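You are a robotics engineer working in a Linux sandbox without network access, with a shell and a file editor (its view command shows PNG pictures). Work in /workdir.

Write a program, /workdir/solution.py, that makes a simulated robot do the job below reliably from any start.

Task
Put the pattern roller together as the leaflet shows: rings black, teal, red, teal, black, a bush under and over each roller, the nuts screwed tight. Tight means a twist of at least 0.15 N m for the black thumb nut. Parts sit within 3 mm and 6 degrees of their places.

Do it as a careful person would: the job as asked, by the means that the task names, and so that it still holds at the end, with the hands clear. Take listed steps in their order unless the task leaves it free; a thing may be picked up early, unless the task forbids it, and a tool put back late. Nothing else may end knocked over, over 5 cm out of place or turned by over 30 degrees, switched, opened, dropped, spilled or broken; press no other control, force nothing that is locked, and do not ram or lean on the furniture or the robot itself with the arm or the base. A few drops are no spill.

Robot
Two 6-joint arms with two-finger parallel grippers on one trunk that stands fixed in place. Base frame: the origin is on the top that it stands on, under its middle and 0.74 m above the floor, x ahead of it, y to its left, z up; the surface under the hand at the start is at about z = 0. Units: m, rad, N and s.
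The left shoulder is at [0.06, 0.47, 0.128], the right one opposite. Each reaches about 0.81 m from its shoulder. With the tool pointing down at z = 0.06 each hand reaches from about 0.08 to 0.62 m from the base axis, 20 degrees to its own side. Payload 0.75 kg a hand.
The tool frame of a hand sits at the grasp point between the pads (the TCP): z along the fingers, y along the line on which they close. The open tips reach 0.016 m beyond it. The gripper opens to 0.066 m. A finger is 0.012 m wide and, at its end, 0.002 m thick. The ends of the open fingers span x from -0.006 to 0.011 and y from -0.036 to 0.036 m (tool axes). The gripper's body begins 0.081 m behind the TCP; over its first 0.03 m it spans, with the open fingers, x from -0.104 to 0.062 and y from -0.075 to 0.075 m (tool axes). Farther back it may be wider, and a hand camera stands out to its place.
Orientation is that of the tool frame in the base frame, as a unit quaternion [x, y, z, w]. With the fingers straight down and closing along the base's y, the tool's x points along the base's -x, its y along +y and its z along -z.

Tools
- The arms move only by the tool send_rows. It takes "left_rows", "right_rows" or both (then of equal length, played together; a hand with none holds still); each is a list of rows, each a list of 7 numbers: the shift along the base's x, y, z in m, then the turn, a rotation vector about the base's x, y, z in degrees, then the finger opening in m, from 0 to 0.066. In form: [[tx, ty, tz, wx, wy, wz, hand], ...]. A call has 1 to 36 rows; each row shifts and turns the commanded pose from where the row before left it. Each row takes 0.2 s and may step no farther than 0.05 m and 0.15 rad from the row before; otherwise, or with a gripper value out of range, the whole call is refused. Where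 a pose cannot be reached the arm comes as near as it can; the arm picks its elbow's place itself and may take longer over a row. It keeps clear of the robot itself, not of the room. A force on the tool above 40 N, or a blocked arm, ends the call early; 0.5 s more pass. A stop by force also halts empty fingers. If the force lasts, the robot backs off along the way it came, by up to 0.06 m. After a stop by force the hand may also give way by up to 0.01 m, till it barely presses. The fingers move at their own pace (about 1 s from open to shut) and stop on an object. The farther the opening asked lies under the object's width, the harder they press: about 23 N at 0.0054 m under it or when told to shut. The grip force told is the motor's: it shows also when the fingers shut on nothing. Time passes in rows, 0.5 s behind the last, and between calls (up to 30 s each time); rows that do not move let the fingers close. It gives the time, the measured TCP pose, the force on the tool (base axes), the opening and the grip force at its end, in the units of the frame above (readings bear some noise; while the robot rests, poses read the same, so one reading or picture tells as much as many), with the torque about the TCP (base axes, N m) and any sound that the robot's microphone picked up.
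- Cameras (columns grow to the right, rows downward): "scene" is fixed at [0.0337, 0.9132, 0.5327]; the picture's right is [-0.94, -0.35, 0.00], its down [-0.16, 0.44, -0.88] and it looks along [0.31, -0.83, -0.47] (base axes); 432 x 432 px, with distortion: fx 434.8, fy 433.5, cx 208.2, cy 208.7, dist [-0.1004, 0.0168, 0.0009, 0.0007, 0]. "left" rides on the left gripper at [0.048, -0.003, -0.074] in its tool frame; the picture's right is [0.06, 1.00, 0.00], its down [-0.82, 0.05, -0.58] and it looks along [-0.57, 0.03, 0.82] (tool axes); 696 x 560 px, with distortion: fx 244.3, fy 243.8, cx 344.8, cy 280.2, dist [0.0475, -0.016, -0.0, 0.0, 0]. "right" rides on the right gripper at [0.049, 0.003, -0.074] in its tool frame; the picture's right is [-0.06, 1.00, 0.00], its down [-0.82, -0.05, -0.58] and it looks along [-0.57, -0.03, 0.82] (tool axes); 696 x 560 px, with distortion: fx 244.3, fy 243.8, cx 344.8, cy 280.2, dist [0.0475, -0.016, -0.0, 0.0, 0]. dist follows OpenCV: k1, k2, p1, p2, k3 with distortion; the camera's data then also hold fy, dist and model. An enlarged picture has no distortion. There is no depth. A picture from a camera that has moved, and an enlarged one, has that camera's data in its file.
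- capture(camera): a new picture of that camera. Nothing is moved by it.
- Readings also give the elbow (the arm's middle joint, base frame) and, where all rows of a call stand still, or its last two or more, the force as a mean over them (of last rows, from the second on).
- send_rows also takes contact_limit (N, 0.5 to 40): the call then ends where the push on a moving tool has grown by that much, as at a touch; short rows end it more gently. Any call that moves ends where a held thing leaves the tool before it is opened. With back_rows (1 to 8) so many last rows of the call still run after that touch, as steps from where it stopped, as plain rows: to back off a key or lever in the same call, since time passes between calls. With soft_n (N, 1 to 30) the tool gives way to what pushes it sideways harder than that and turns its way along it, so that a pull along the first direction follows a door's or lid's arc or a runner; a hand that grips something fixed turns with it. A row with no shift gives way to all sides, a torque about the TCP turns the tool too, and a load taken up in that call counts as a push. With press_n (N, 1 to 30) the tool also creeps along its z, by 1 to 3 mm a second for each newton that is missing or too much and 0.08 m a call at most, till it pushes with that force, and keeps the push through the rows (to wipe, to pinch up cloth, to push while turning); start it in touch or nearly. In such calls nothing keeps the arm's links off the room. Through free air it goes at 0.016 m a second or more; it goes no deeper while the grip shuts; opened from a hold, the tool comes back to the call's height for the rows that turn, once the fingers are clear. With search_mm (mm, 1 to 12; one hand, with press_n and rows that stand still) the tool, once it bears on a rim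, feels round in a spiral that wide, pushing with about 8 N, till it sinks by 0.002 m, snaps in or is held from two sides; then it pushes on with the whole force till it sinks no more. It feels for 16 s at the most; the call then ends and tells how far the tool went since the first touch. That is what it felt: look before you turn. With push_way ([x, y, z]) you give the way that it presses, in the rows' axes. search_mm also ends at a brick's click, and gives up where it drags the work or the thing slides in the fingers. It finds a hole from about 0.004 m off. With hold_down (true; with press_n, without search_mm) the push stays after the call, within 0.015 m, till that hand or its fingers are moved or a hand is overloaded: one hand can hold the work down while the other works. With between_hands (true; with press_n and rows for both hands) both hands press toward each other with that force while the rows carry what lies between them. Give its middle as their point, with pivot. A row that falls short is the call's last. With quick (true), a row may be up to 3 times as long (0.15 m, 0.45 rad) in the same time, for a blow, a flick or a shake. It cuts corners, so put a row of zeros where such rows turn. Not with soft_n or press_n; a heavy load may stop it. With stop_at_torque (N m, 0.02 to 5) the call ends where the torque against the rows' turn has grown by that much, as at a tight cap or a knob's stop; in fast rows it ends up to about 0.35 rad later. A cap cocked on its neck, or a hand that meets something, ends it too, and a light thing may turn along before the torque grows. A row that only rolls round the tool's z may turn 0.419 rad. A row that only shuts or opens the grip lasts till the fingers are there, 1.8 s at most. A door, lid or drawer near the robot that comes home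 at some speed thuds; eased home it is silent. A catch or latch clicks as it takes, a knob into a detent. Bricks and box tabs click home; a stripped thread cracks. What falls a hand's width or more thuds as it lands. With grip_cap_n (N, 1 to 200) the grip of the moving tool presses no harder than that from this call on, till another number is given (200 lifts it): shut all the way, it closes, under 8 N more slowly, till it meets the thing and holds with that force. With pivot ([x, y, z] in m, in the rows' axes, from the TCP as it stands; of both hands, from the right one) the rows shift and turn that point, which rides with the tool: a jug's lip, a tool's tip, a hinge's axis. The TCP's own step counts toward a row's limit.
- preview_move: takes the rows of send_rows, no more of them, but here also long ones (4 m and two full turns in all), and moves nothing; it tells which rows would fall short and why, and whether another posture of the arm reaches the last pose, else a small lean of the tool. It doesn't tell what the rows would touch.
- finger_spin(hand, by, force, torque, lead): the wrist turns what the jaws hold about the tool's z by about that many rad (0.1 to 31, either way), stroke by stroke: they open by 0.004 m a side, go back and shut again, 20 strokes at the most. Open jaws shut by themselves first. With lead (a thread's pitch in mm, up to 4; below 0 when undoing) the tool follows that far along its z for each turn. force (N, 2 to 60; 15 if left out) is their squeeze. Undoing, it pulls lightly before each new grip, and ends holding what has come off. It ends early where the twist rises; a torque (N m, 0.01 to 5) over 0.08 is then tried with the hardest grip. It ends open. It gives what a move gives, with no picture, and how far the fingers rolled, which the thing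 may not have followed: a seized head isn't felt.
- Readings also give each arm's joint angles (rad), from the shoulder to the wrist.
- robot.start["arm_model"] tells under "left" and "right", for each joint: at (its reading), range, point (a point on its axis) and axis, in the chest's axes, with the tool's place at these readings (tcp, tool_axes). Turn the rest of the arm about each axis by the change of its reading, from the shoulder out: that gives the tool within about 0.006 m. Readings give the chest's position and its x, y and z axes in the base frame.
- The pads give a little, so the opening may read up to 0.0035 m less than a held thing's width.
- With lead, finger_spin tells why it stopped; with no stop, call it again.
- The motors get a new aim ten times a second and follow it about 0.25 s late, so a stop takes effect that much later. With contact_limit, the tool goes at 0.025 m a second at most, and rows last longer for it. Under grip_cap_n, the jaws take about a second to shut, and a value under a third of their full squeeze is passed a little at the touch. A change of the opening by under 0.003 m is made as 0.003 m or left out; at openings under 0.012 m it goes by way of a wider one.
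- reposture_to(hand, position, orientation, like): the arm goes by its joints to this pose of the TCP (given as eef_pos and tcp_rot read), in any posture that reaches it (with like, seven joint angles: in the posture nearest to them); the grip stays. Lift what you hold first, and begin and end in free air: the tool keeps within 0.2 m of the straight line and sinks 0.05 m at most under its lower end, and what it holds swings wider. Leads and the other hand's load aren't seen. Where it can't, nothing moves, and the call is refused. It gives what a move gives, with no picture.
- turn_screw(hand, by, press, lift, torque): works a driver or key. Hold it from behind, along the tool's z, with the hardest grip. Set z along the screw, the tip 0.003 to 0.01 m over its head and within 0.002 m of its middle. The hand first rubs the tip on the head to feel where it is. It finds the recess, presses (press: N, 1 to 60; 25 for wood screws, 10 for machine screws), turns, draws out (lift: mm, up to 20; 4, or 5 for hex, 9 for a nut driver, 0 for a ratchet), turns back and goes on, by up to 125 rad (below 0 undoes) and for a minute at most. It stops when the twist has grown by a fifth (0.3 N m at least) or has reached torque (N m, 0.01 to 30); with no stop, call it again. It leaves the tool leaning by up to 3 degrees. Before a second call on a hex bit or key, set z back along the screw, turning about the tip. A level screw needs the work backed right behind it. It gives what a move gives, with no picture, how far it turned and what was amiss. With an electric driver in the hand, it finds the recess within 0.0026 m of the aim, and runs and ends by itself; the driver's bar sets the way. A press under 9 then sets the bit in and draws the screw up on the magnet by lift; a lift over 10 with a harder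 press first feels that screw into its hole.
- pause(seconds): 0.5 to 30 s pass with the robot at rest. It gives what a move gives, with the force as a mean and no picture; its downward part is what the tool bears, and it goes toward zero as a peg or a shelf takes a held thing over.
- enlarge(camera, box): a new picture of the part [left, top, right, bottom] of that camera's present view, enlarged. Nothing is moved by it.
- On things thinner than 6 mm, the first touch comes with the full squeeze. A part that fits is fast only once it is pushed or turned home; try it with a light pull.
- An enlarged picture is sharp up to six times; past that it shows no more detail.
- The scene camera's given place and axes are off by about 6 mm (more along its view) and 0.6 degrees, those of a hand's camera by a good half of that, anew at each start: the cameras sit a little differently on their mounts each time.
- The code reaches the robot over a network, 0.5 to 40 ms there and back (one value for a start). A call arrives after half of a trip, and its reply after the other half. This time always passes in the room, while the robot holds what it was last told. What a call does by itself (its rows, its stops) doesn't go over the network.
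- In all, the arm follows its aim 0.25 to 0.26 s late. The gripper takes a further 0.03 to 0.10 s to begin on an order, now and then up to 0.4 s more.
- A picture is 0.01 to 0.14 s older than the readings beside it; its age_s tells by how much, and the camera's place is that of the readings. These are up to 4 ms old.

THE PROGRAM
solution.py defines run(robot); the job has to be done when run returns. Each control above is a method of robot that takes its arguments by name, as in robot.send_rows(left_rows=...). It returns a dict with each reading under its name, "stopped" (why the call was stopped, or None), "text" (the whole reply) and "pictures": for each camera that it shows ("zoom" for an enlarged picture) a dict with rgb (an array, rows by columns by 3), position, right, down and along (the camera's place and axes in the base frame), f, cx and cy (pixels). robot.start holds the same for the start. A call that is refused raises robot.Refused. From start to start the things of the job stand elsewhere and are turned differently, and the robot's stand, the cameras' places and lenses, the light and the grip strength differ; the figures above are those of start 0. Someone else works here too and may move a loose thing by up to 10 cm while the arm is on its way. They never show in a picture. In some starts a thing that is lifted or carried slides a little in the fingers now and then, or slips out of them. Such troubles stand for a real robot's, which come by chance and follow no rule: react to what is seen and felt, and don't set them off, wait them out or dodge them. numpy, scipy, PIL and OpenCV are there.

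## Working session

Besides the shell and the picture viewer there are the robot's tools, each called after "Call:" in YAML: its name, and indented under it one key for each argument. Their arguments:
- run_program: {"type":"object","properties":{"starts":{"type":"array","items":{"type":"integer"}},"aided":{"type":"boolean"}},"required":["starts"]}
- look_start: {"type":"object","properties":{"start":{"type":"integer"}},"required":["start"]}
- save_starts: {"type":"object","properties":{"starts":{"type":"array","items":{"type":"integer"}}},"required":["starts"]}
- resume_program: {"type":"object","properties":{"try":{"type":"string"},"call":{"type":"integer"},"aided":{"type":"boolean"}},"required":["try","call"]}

Start 0 reads:
time_s: 0.0
left_eef_pos: [0.2895, 0.2052, 0.3185]
left_tcp_rot: [0.002, 1.0, 0.008, -0.007]
left_wrist_force: [0.6, -0.4, 0.3]
left_torque: [-0.02, 0.01, 0.01]
left_width: 0.0659
left_finger_force: 0.1
left_joint angles: [0.857, 0.031, 0.0, 1.227, 0.0, 1.904, 0.853]
left_elbow: [0.1049, 0.4181, 0.426]
right_eef_pos: [0.3002, -0.4699, 0.3241]
right_tcp_rot: [-0.003, 1.0, -0.001, -0.009]
right_wrist_force: [0.0, 0.2, -0.3]
right_torque: [0.02, -0.03, -0.01]
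right_width: 0.0659
right_finger_force: 0.1
right_joint angles: [0.003, -0.332, 0.0, 1.588, -0.002, 1.902, -0.003]
right_elbow: [0.0191, -0.47, 0.4308]
chest position: [-0.0, 0.0, 0.128]
chest axes: [[1.0, 0.0, 0.0], [0.0, 1.0, 0.0], [0.0, 0.0, 1.0]]
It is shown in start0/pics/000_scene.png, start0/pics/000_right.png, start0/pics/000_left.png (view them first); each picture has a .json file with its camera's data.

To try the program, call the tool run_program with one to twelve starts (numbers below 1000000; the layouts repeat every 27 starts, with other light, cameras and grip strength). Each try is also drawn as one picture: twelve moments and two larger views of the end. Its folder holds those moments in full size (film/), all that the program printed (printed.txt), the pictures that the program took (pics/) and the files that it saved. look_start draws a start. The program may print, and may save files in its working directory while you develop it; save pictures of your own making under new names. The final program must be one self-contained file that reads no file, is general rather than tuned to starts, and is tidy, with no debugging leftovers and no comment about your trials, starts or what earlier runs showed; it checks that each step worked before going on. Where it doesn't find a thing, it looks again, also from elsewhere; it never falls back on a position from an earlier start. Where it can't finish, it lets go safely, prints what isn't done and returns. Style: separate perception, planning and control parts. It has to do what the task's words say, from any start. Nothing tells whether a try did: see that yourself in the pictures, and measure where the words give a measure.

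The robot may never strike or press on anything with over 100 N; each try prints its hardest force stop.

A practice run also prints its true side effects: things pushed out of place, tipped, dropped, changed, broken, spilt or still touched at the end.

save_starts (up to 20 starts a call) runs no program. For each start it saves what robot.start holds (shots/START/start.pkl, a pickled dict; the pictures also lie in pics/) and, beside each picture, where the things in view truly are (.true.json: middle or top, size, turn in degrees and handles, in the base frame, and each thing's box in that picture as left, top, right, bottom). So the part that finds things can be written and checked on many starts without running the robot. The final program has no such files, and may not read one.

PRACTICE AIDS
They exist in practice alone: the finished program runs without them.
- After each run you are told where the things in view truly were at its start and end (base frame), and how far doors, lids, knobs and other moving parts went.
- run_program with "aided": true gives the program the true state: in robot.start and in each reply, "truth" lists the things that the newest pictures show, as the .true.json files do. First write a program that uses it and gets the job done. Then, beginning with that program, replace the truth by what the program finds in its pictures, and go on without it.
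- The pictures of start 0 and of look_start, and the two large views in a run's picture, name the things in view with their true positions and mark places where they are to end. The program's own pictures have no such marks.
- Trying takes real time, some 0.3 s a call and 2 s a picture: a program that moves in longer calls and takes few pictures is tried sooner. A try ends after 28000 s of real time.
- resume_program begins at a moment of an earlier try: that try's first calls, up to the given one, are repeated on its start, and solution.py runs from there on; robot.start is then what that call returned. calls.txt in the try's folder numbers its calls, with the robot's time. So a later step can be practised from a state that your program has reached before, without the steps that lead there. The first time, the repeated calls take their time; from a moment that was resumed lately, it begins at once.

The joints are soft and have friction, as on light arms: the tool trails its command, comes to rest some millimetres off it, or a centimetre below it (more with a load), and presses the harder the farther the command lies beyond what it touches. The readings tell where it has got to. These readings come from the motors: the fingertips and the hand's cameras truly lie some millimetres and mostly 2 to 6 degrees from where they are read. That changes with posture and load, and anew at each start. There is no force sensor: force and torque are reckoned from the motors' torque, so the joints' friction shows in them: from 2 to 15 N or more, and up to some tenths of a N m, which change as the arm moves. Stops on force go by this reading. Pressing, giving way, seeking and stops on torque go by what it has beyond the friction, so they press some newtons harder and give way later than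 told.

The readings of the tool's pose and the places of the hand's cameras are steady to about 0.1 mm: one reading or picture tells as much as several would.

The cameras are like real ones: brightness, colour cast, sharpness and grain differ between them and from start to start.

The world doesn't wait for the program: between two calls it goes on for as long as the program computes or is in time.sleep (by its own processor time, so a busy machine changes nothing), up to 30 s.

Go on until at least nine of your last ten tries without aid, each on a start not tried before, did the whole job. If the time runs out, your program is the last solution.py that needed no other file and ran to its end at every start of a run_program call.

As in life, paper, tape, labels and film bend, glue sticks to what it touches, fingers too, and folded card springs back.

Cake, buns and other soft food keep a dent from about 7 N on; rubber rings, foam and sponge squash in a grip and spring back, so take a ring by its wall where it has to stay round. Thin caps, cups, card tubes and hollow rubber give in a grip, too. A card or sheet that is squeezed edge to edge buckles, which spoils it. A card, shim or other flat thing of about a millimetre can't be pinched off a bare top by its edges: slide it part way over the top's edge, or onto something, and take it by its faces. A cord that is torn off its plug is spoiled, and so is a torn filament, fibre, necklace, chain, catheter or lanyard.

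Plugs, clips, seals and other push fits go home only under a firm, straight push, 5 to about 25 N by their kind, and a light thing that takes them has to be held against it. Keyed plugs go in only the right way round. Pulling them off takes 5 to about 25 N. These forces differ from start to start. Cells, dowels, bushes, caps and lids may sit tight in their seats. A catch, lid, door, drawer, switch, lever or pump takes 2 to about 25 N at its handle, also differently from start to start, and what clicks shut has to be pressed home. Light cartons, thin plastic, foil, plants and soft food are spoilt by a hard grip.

```bash
cd /workdir; ls -laR . | head -50; for f in start0/pics/*.json; do echo $f; cat $f; echo; done; nproc; free -g; python3 -V
```

```text
.:
total 16
drwxr-xr-x  4 agent agent 4096 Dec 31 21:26 .
drwxr-xr-x 22 root  root  4096 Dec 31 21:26 ..
drwxr-xr-x  2 agent agent 4096 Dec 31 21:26 pics
drwxr-xr-x  3 agent agent 4096 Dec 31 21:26 start0

./pics:
total 8
drwxr-xr-x 2 agent agent 4096 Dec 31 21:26 .
drwxr-xr-x 4 agent agent 4096 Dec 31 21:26 ..

./start0:
total 12
drwxr-xr-x 3 agent agent 4096 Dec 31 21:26 .
drwxr-xr-x 4 agent agent 4096 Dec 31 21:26 ..
drwxr-xr-x 2 agent agent 4096 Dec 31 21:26 pics

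./start0/pics:
total 1296
drwxr-xr-x 2 agent agent   4096 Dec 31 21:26 .
drwxr-xr-x 3 agent agent   4096 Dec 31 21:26 ..
-rw-r--r-- 1 agent agent    268 Jan  1  1970 000_left.json
-rw-r--r-- 1 agent agent 540615 Jan  1  1970 000_left.png
-rw-r--r-- 1 agent agent    273 Jan  1  1970 000_right.json
-rw-r--r-- 1 agent agent 454470 Jan  1  1970 000_right.png
-rw-r--r-- 1 agent agent    277 Jan  1  1970 000_scene.json
-rw-r--r-- 1 agent agent 310620 Jan  1  1970 000_scene.png
start0/pics/000_left.json
{"position": [0.243, 0.2018, 0.3945], "right": [-0.0567, 0.9983, 0.0168], "down": [0.8239, 0.0373, 0.5656], "along": [0.564, 0.0459, -0.8244], "f": 244.3, "cx": 344.8, "cy": 280.2, "fy": 243.8, "dist": [0.0475, -0.016, -0.0, 0.0, 0], "model": "radial", "age_s": 0.027}
start0/pics/000_right.json
{"position": [0.2532, -0.4671, 0.3987], "right": [0.0544, 0.9985, -0.0021], "down": [0.8264, -0.0439, 0.5613], "along": [0.5603, -0.0323, -0.8277], "f": 244.3, "cx": 344.8, "cy": 280.2, "fy": 243.8, "dist": [0.0475, -0.016, -0.0, 0.0, 0], "model": "radial", "age_s": 0.042}
start0/pics/000_scene.json
{"position": [0.0337, 0.9132, 0.5327], "right": [-0.9365, -0.3507, 0.0], "down": [-0.1644, 0.4391, -0.8833], "along": [0.3097, -0.8272, -0.4689], "f": 434.8, "cx": 208.2, "cy": 208.7, "fy": 433.5, "dist": [-0.1004, 0.0168, 0.0009, 0.0007, 0], "model": "radial", "age_s": 0.021}
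2
               total        used        free      shared  buff/cache   available
Mem:               3           0           3           0           0           3
Swap:              0           0           0
Python 3.13.15
```

View /workdir/start0/pics/000_scene.png

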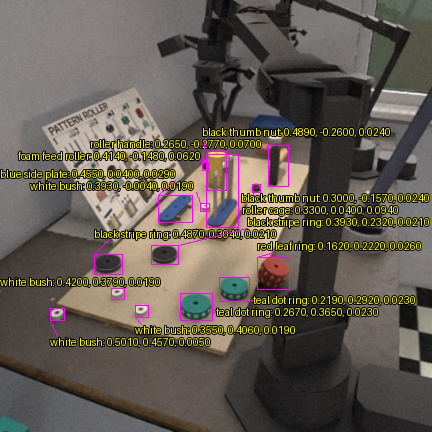

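View /workdir/start0/pics/000_left.png

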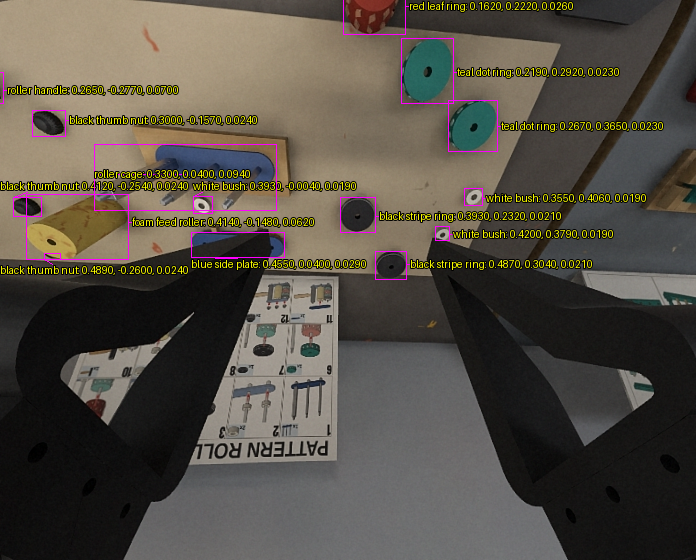

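View /workdir/start0/pics/000_right.png

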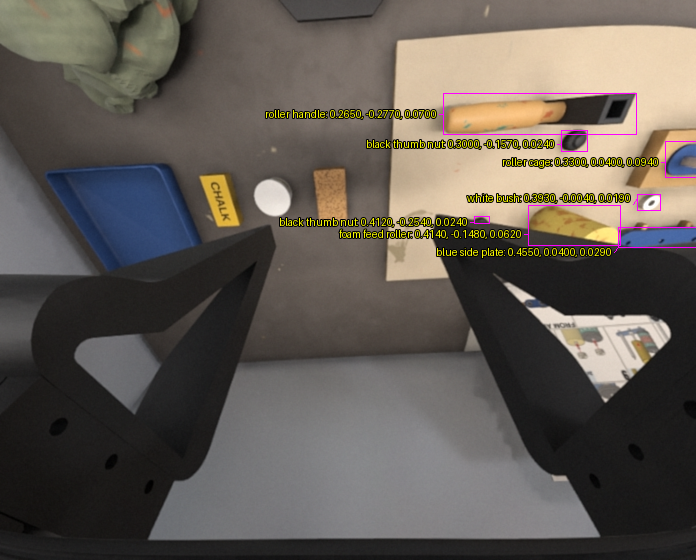

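Call:
save_starts:
  starts: [0,1,2,3,4,5,6,7,8,9,10,11,12,13,14,15,16,17,18,19]

```text
shots/0: start.pkl, pics/000_scene.true.json, pics/000_right.true.json, pics/000_left.true.json
shots/1: start.pkl, pics/000_scene.true.json, pics/000_right.true.json, pics/000_left.true.json
shots/2: start.pkl, pics/000_scene.true.json, pics/000_right.true.json, pics/000_left.true.json
shots/3: start.pkl, pics/000_scene.true.json, pics/000_right.true.json, pics/000_left.true.json
shots/4: start.pkl, pics/000_scene.true.json, pics/000_right.true.json, pics/000_left.true.json
shots/5: start.pkl, pics/000_scene.true.json, pics/000_right.true.json, pics/000_left.true.json
shots/6: start.pkl, pics/000_scene.true.json, pics/000_right.true.json, pics/000_left.true.json
shots/7: start.pkl, pics/000_scene.true.json, pics/000_right.true.json, pics/000_left.true.json
shots/8: start.pkl, pics/000_scene.true.json, pics/000_right.true.json, pics/000_left.true.json
shots/9: start.pkl, pics/000_scene.true.json, pics/000_right.true.json, pics/000_left.true.json
shots/10: start.pkl, pics/000_scene.true.json, pics/000_right.true.json, pics/000_left.true.json
shots/11: start.pkl, pics/000_scene.true.json, pics/000_right.true.json, pics/000_left.true.json
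shots/12: start.pkl, pics/000_scene.true.json, pics/000_right.true.json, pics/000_left.true.json
shots/13: start.pkl, pics/000_scene.true.json, pics/000_right.true.json, pics/000_left.true.json
shots/14: start.pkl, pics/000_scene.true.json, pics/000_right.true.json, pics/000_left.true.json
shots/15: start.pkl, pics/000_scene.true.json, pics/000_right.true.json, pics/000_left.true.json
shots/16: start.pkl, pics/000_scene.true.json, pics/000_right.true.json, pics/000_left.true.json
shots/17: start.pkl, pics/000_scene.true.json, pics/000_right.true.json, pics/000_left.true.json
shots/18: start.pkl, pics/000_scene.true.json, pics/000_right.true.json, pics/000_left.true.json
shots/19: start.pkl, pics/000_scene.true.json, pics/000_right.true.json, pics/000_left.true.json
```

Call:
save_starts:
  starts: [20,21,22,23,24,25,26]

```text
shots/20: start.pkl, pics/000_scene.true.json, pics/000_right.true.json, pics/000_left.true.json
shots/21: start.pkl, pics/000_scene.true.json, pics/000_right.true.json, pics/000_left.true.json
shots/22: start.pkl, pics/000_scene.true.json, pics/000_right.true.json, pics/000_left.true.json
shots/23: start.pkl, pics/000_scene.true.json, pics/000_right.true.json, pics/000_left.true.json
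shots/24: start.pkl, pics/000_scene.true.json, pics/000_right.true.json, pics/000_left.true.json
shots/25: start.pkl, pics/000_scene.true.json, pics/000_right.true.json, pics/000_left.true.json
shots/26: start.pkl, pics/000_scene.true.json, pics/000_right.true.json, pics/000_left.true.json
```

```bash
cd /workdir; ls -R shots/0; cat shots/0/pics/000_scene.true.json; echo; cat shots/0/pics/000_left.true.json; python3 -c "
import pickle
d=pickle.load(open('shots/0/start.pkl','rb'))
for k,v in d.items():
    if k=='pictures':
        for c,p in v.items(): print(c,{a:(b.shape if hasattr(b,'shape') and b.ndim>1 else b) for a,b in p.items()})
    else: print(k,repr(v))
"; pip list 2>/dev/null
```

```text
shots/0:
pics
start.pkl

shots/0/pics:
000_left.json
000_left.png
000_left.true.json
000_right.json
000_right.png
000_right.true.json
000_scene.json
000_scene.png
000_scene.true.json
{"time_s": 0.0, "things": [{"name": "white bush", "centre": [0.393, -0.004, 0.019], "size": [0.022, 0.022, 0.009], "yaw": 148.0, "tilt": 0, "foot_top_z": [0.014, 0.023], "box": [200, 203, 209, 211]}, {"name": "white bush", "centre": [0.355, 0.406, 0.019], "size": [0.022, 0.022, 0.009], "yaw": -112.0, "tilt": 0, "foot_top_z": [0.014, 0.023], "box": [135, 305, 148, 317]}, {"name": "white bush", "centre": [0.501, 0.457, 0.005], "size": [0.022, 0.022, 0.009], "yaw": -108.0, "tilt": 180, "foot_top_z": [0.0, 0.009], "box": [50, 308, 64, 320]}, {"name": "white bush", "centre": [0.42, 0.379, 0.019], "size": [0.022, 0.022, 0.009], "yaw": 115.0, "tilt": 0, "foot_top_z": [0.014, 0.023], "box": [111, 288, 124, 299]}, {"name": "foam feed roller", "centre": [0.414, -0.148, 0.062], "size": [0.048, 0.048, 0.096], "yaw": -103.0, "tilt": 0, "foot_top_z": [0.014, 0.11], "box": [207, 151, 226, 190]}, {"name": "black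 stripe ring", "centre": [0.487, 0.304, 0.021], "size": [0.054, 0.054, 0.013], "yaw": -96.0, "tilt": 0, "foot_top_z": [0.014, 0.027], "box": [94, 254, 122, 274]}, {"name": "teal dot ring", "centre": [0.267, 0.365, 0.023], "size": [0.054, 0.054, 0.017], "yaw": -97.0, "tilt": 0, "foot_top_z": [0.014, 0.031], "box": [180, 293, 212, 320]}, {"name": "red leaf ring", "centre": [0.162, 0.222, 0.026], "size": [0.054, 0.054, 0.036], "yaw": -87.0, "tilt": 18, "foot_top_z": [0.0, 0.052], "box": [257, 257, 289, 289]}, {"name": "teal dot ring", "centre": [0.219, 0.292, 0.023], "size": [0.054, 0.054, 0.017], "yaw": 94.0, "tilt": 0, "foot_top_z": [0.014, 0.031], "box": [219, 277, 249, 301]}, {"name": "black stripe ring", "centre": [0.393, 0.232, 0.021], "size": [0.054, 0.054, 0.013], "yaw": 59.0, "tilt": 0, "foot_top_z": [0.014, 0.027], "box": [151, 245, 178, 264]}, {"name": "roller handle", "centre": [0.265, -0.277, 0.07], "size": [0.146, 0.029, 0.115], "yaw": -90.0, "tilt": 1, "foot_top_z": [0.011, 0.13], "box": [268, 145, 288, 186]}, {"name": "blue side plate", "centre": [0.455, 0.04, 0.029], "size": [0.146, 0.04, 0.005], "yaw": -90.0, "tilt": 0, "foot_top_z": [0.026, 0.031], "box": [158, 195, 192, 222]}, {"name": "black thumb nut", "centre": [0.489, -0.26, 0.024], "size": [0.024, 0.024, 0.02], "yaw": -22.0, "tilt": 0, "foot_top_z": [0.014, 0.034], "box": [202, 162, 208, 170]}, {"name": "black thumb nut", "centre": [0.3, -0.157, 0.024], "size": [0.024, 0.024, 0.02], "yaw": 112.0, "tilt": 0, "foot_top_z": [0.014, 0.034], "box": [252, 184, 260, 192]}, {"name": "black thumb nut", "centre": [0.412, -0.254, 0.024], "size": [0.024, 0.024, 0.02], "yaw": 128.0, "tilt": 0, "foot_top_z": [0.014, 0.034]}, {"name": "roller cage", "centre": [0.33, 0.04, 0.094], "size": [0.146, 0.04, 0.148], "yaw":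 -90.0, "tilt": 0, "foot_top_z": [0.02, 0.168], "box": [206, 154, 238, 227]}]}
{"time_s": 0.0, "things": [{"name": "white bush", "centre": [0.393, -0.004, 0.019], "size": [0.022, 0.022, 0.009], "yaw": 148.0, "tilt": 0, "foot_top_z": [0.014, 0.023], "box": [193, 196, 212, 213]}, {"name": "white bush", "centre": [0.355, 0.406, 0.019], "size": [0.022, 0.022, 0.009], "yaw": -112.0, "tilt": 0, "foot_top_z": [0.014, 0.023], "box": [464, 188, 482, 205]}, {"name": "white bush", "centre": [0.501, 0.457, 0.005], "size": [0.022, 0.022, 0.009], "yaw": -108.0, "tilt": 180, "foot_top_z": [0.0, 0.009]}, {"name": "white bush", "centre": [0.42, 0.379, 0.019], "size": [0.022, 0.022, 0.009], "yaw": 115.0, "tilt": 0, "foot_top_z": [0.014, 0.023], "box": [435, 226, 449, 240]}, {"name": "foam feed roller", "centre": [0.414, -0.148, 0.062], "size": [0.048, 0.048, 0.096], "yaw": -103.0, "tilt": 0, "foot_top_z": [0.014, 0.11], "box": [26, 194, 128, 259]}, {"name": "black stripe ring", "centre": [0.487, 0.304, 0.021], "size": [0.054, 0.054, 0.013], "yaw": -96.0, "tilt": 0, "foot_top_z": [0.014, 0.027], "box": [375, 251, 406, 279]}, {"name": "teal dot ring", "centre": [0.267, 0.365, 0.023], "size": [0.054, 0.054, 0.017], "yaw": -97.0, "tilt": 0, "foot_top_z": [0.014, 0.031], "box": [448, 100, 497, 151]}, {"name": "red leaf ring", "centre": [0.162, 0.222, 0.026], "size": [0.054, 0.054, 0.036], "yaw": -87.0, "tilt": 18, "foot_top_z": [0.0, 0.052], "box": [343, -28, 405, 34]}, {"name": "teal dot ring", "centre": [0.219, 0.292, 0.023], "size": [0.054, 0.054, 0.017], "yaw": 94.0, "tilt": 0, "foot_top_z": [0.014, 0.031], "box": [401, 38, 453, 103]}, {"name": "black stripe ring", "centre": [0.393, 0.232, 0.021], "size": [0.054, 0.054, 0.013], "yaw": 59.0, "tilt": 0, "foot_top_z": [0.014, 0.027], "box": [340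, 197, 375, 232]}, {"name": "roller handle", "centre": [0.265, -0.277, 0.07], "size": [0.146, 0.029, 0.115], "yaw": -90.0, "tilt": 1, "foot_top_z": [0.011, 0.13], "box": [-28, 72, 3, 103]}, {"name": "blue side plate", "centre": [0.455, 0.04, 0.029], "size": [0.146, 0.04, 0.005], "yaw": -90.0, "tilt": 0, "foot_top_z": [0.026, 0.031], "box": [191, 232, 284, 257]}, {"name": "black thumb nut", "centre": [0.489, -0.26, 0.024], "size": [0.024, 0.024, 0.02], "yaw": -22.0, "tilt": 0, "foot_top_z": [0.014, 0.034], "box": [44, 253, 60, 259]}, {"name": "black thumb nut", "centre": [0.3, -0.157, 0.024], "size": [0.024, 0.024, 0.02], "yaw": 112.0, "tilt": 0, "foot_top_z": [0.014, 0.034], "box": [32, 110, 65, 136]}, {"name": "black thumb nut", "centre": [0.412, -0.254, 0.024], "size": [0.024, 0.024, 0.02], "yaw": 128.0, "tilt": 0, "foot_top_z": [0.014, 0.034], "box": [13, 197, 41, 216]}, {"name": "roller cage", "centre": [0.33, 0.04, 0.094], "size": [0.146, 0.04, 0.148], "yaw": -90.0, "tilt": 0, "foot_top_z": [0.02, 0.168], "box": [94, 144, 276, 210]}]}stopped None
text 'time_s: 0.0\nleft_eef_pos: [0.2895, 0.2052, 0.3185]\nleft_tcp_rot: [0.002, 1.0, 0.008, -0.007]\nleft_wrist_force: [0.6, -0.4, 0.3]\nleft_torque: [-0.02, 0.01, 0.01]\nleft_width: 0.0659\nleft_finger_force: 0.1\nleft_joint angles: [0.857, 0.031, 0.0, 1.227, 0.0, 1.904, 0.853]\nleft_elbow: [0.1049, 0.4181, 0.426]\nright_eef_pos: [0.3002, -0.4699, 0.3241]\nright_tcp_rot: [-0.003, 1.0, -0.001, -0.009]\nright_wrist_force: [0.0, 0.2, -0.3]\nright_torque: [0.02, -0.03, -0.01]\nright_width: 0.0659\nright_finger_force: 0.1\nright_joint angles: [0.003, -0.332, 0.0, 1.588, -0.002, 1.902, -0.003]\nright_elbow: [0.0191, -0.47, 0.4308]\nchest position: [-0.0, 0.0, 0.128]\nchest axes: [[1.0, 0.0, 0.0], [0.0, 1.0, 0.0], [0.0, 0.0, 1.0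]]'
time_s 0.0
left_eef_pos [0.2895, 0.2052, 0.3185]
left_tcp_rot [0.002, 1.0, 0.008, -0.007]
left_wrist_force [0.6, -0.4, 0.3]
left_torque [-0.02, 0.01, 0.01]
left_width 0.0659
left_finger_force 0.1
left_joint angles [0.857, 0.031, 0.0, 1.227, 0.0, 1.904, 0.853]
left_elbow [0.1049, 0.4181, 0.426]
right_eef_pos [0.3002, -0.4699, 0.3241]
right_tcp_rot [-0.003, 1.0, -0.001, -0.009]
right_wrist_force [0.0, 0.2, -0.3]
right_torque [0.02, -0.03, -0.01]
right_width 0.0659
right_finger_force 0.1
right_joint angles [0.003, -0.332, 0.0, 1.588, -0.002, 1.902, -0.003]
right_elbow [0.0191, -0.47, 0.4308]
chest position [-0.0, 0.0, 0.128]
chest axes [[1.0, 0.0, 0.0], [0.0, 1.0, 0.0], [0.0, 0.0, 1.0]]
scene {'position': array([0.0337, 0.9132, 0.5327]), 'right': array([-0.9365, -0.3507,  0.    ]), 'down': array([-0.1644,  0.4391, -0.8833]), 'along': array([ 0.3097, -0.8272, -0.4689]), 'f': 434.8, 'cx': 208.2, 'cy': 208.7, 'fy': 433.5, 'dist': array([-0.1004,  0.0168,  0.0009,  0.0007,  0.    ]), 'model': 'radial', 'age_s': 0.021, 'rgb': (432, 432, 3)}
right {'position': array([ 0.2532, -0.4671,  0.3987]), 'right': array([ 0.0544,  0.9985, -0.0021]), 'down': array([ 0.8264, -0.0439,  0.5613]), 'along': array([ 0.5603, -0.0323, -0.8277]), 'f': 244.3, 'cx': 344.8, 'cy': 280.2, 'fy': 243.8, 'dist': array([ 0.0475, -0.016 , -0.    ,  0.    ,  0.    ]), 'model': 'radial', 'age_s': 0.042, 'rgb': (560, 696, 3)}
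left {'position': array([0.243 , 0.2018, 0.3945]), 'right': array([-0.0567,  0.9983,  0.0168]), 'down': array([0.8239, 0.0373, 0.5656]), 'along': array([ 0.564 ,  0.0459, -0.8244]), 'f': 244.3, 'cx': 344.8, 'cy': 280.2, 'fy': 243.8, 'dist': array([ 0.0475, -0.016 , -0.    ,  0.    ,  0.    ]), 'model': 'radial', 'age_s': 0.027, 'rgb': (560, 696, 3)}
arm_model {'left': {'at': [0.85713, 0.03194, 0.00017, 1.22644, 0.00035, 1.90415, 0.85364], 'range': [[-3.05433, 3.05433], [-1.81514, 1.22173], [0.0, 0.0], [0.03491, 3.10669], [-3.05433, 3.05433], [-1.8326, 2.19911], [-3.05433, 3.05433]], 'point': [[0.06, 0.47, -0.048], [0.06, 0.47, 0.0], [0.06, 0.47, 0.0], [0.1052, 0.4178, 0.298], [0.2298, 0.2739, 0.3594], [0.2921, 0.2019, 0.3902], [0.2906, 0.2036, 0.2854]], 'axis': [[0.0, 0.0, -1.0], [0.756, 0.6545, 0.0], [0.0, 0.0, 0.0], [0.756, 0.6545, 0.0], [-0.6229, 0.7194, -0.3073], [0.7561, 0.6545, -0.0003], [0.014, -0.0158, 0.9998]], 'slides': [False, False, False, False, False, False, False], 'tcp': [0.2894, 0.2051, 0.1905], 'tool_axes': [[-0.9999, 0.0028, 0.0132], [0.003, 0.9999, 0.0157], [-0.0132, 0.0158, -0.9998]]}, 'right': {'at': [0.00297, -0.33196, 0.0, 1.5886, -0.00192, 1.90311, -0.00401], 'range': [[-3.05433, 3.05433], [-1.81514, 1.22173], [0.0, 0.0], [0.03491, 3.10669], [-3.05433, 3.05433], [-1.8326, 2.19911], [-3.05433, 3.05433]], 'point': [[0.06, -0.47, -0.048], [0.06, -0.47, 0.0], [0.06, -0.47, 0.0], [0.0185, -0.4701, 0.3031], [0.2088, -0.4696, 0.3649], [0.3039, -0.4693, 0.3957], [0.302, -0.4695, 0.291]], 'axis': [[0.0, 0.0, 1.0], [-0.0029, 1.0, 0.0], [0.0, 0.0, 0.0], [-0.0029, 1.0, 0.0], [0.9511, 0.0028, 0.3089], [-0.0023, 1.0, -0.0019], [-0.0182, -0.0019, -0.9998]], 'slides': [False, False, False, False, False, False, False], 'tcp': [0.3003, -0.4697, 0.196], 'tool_axes':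 [[-0.9998, -0.0055, 0.0174], [-0.0055, 1.0, -0.0018], [-0.0174, -0.0019, -0.9998]]}}
```

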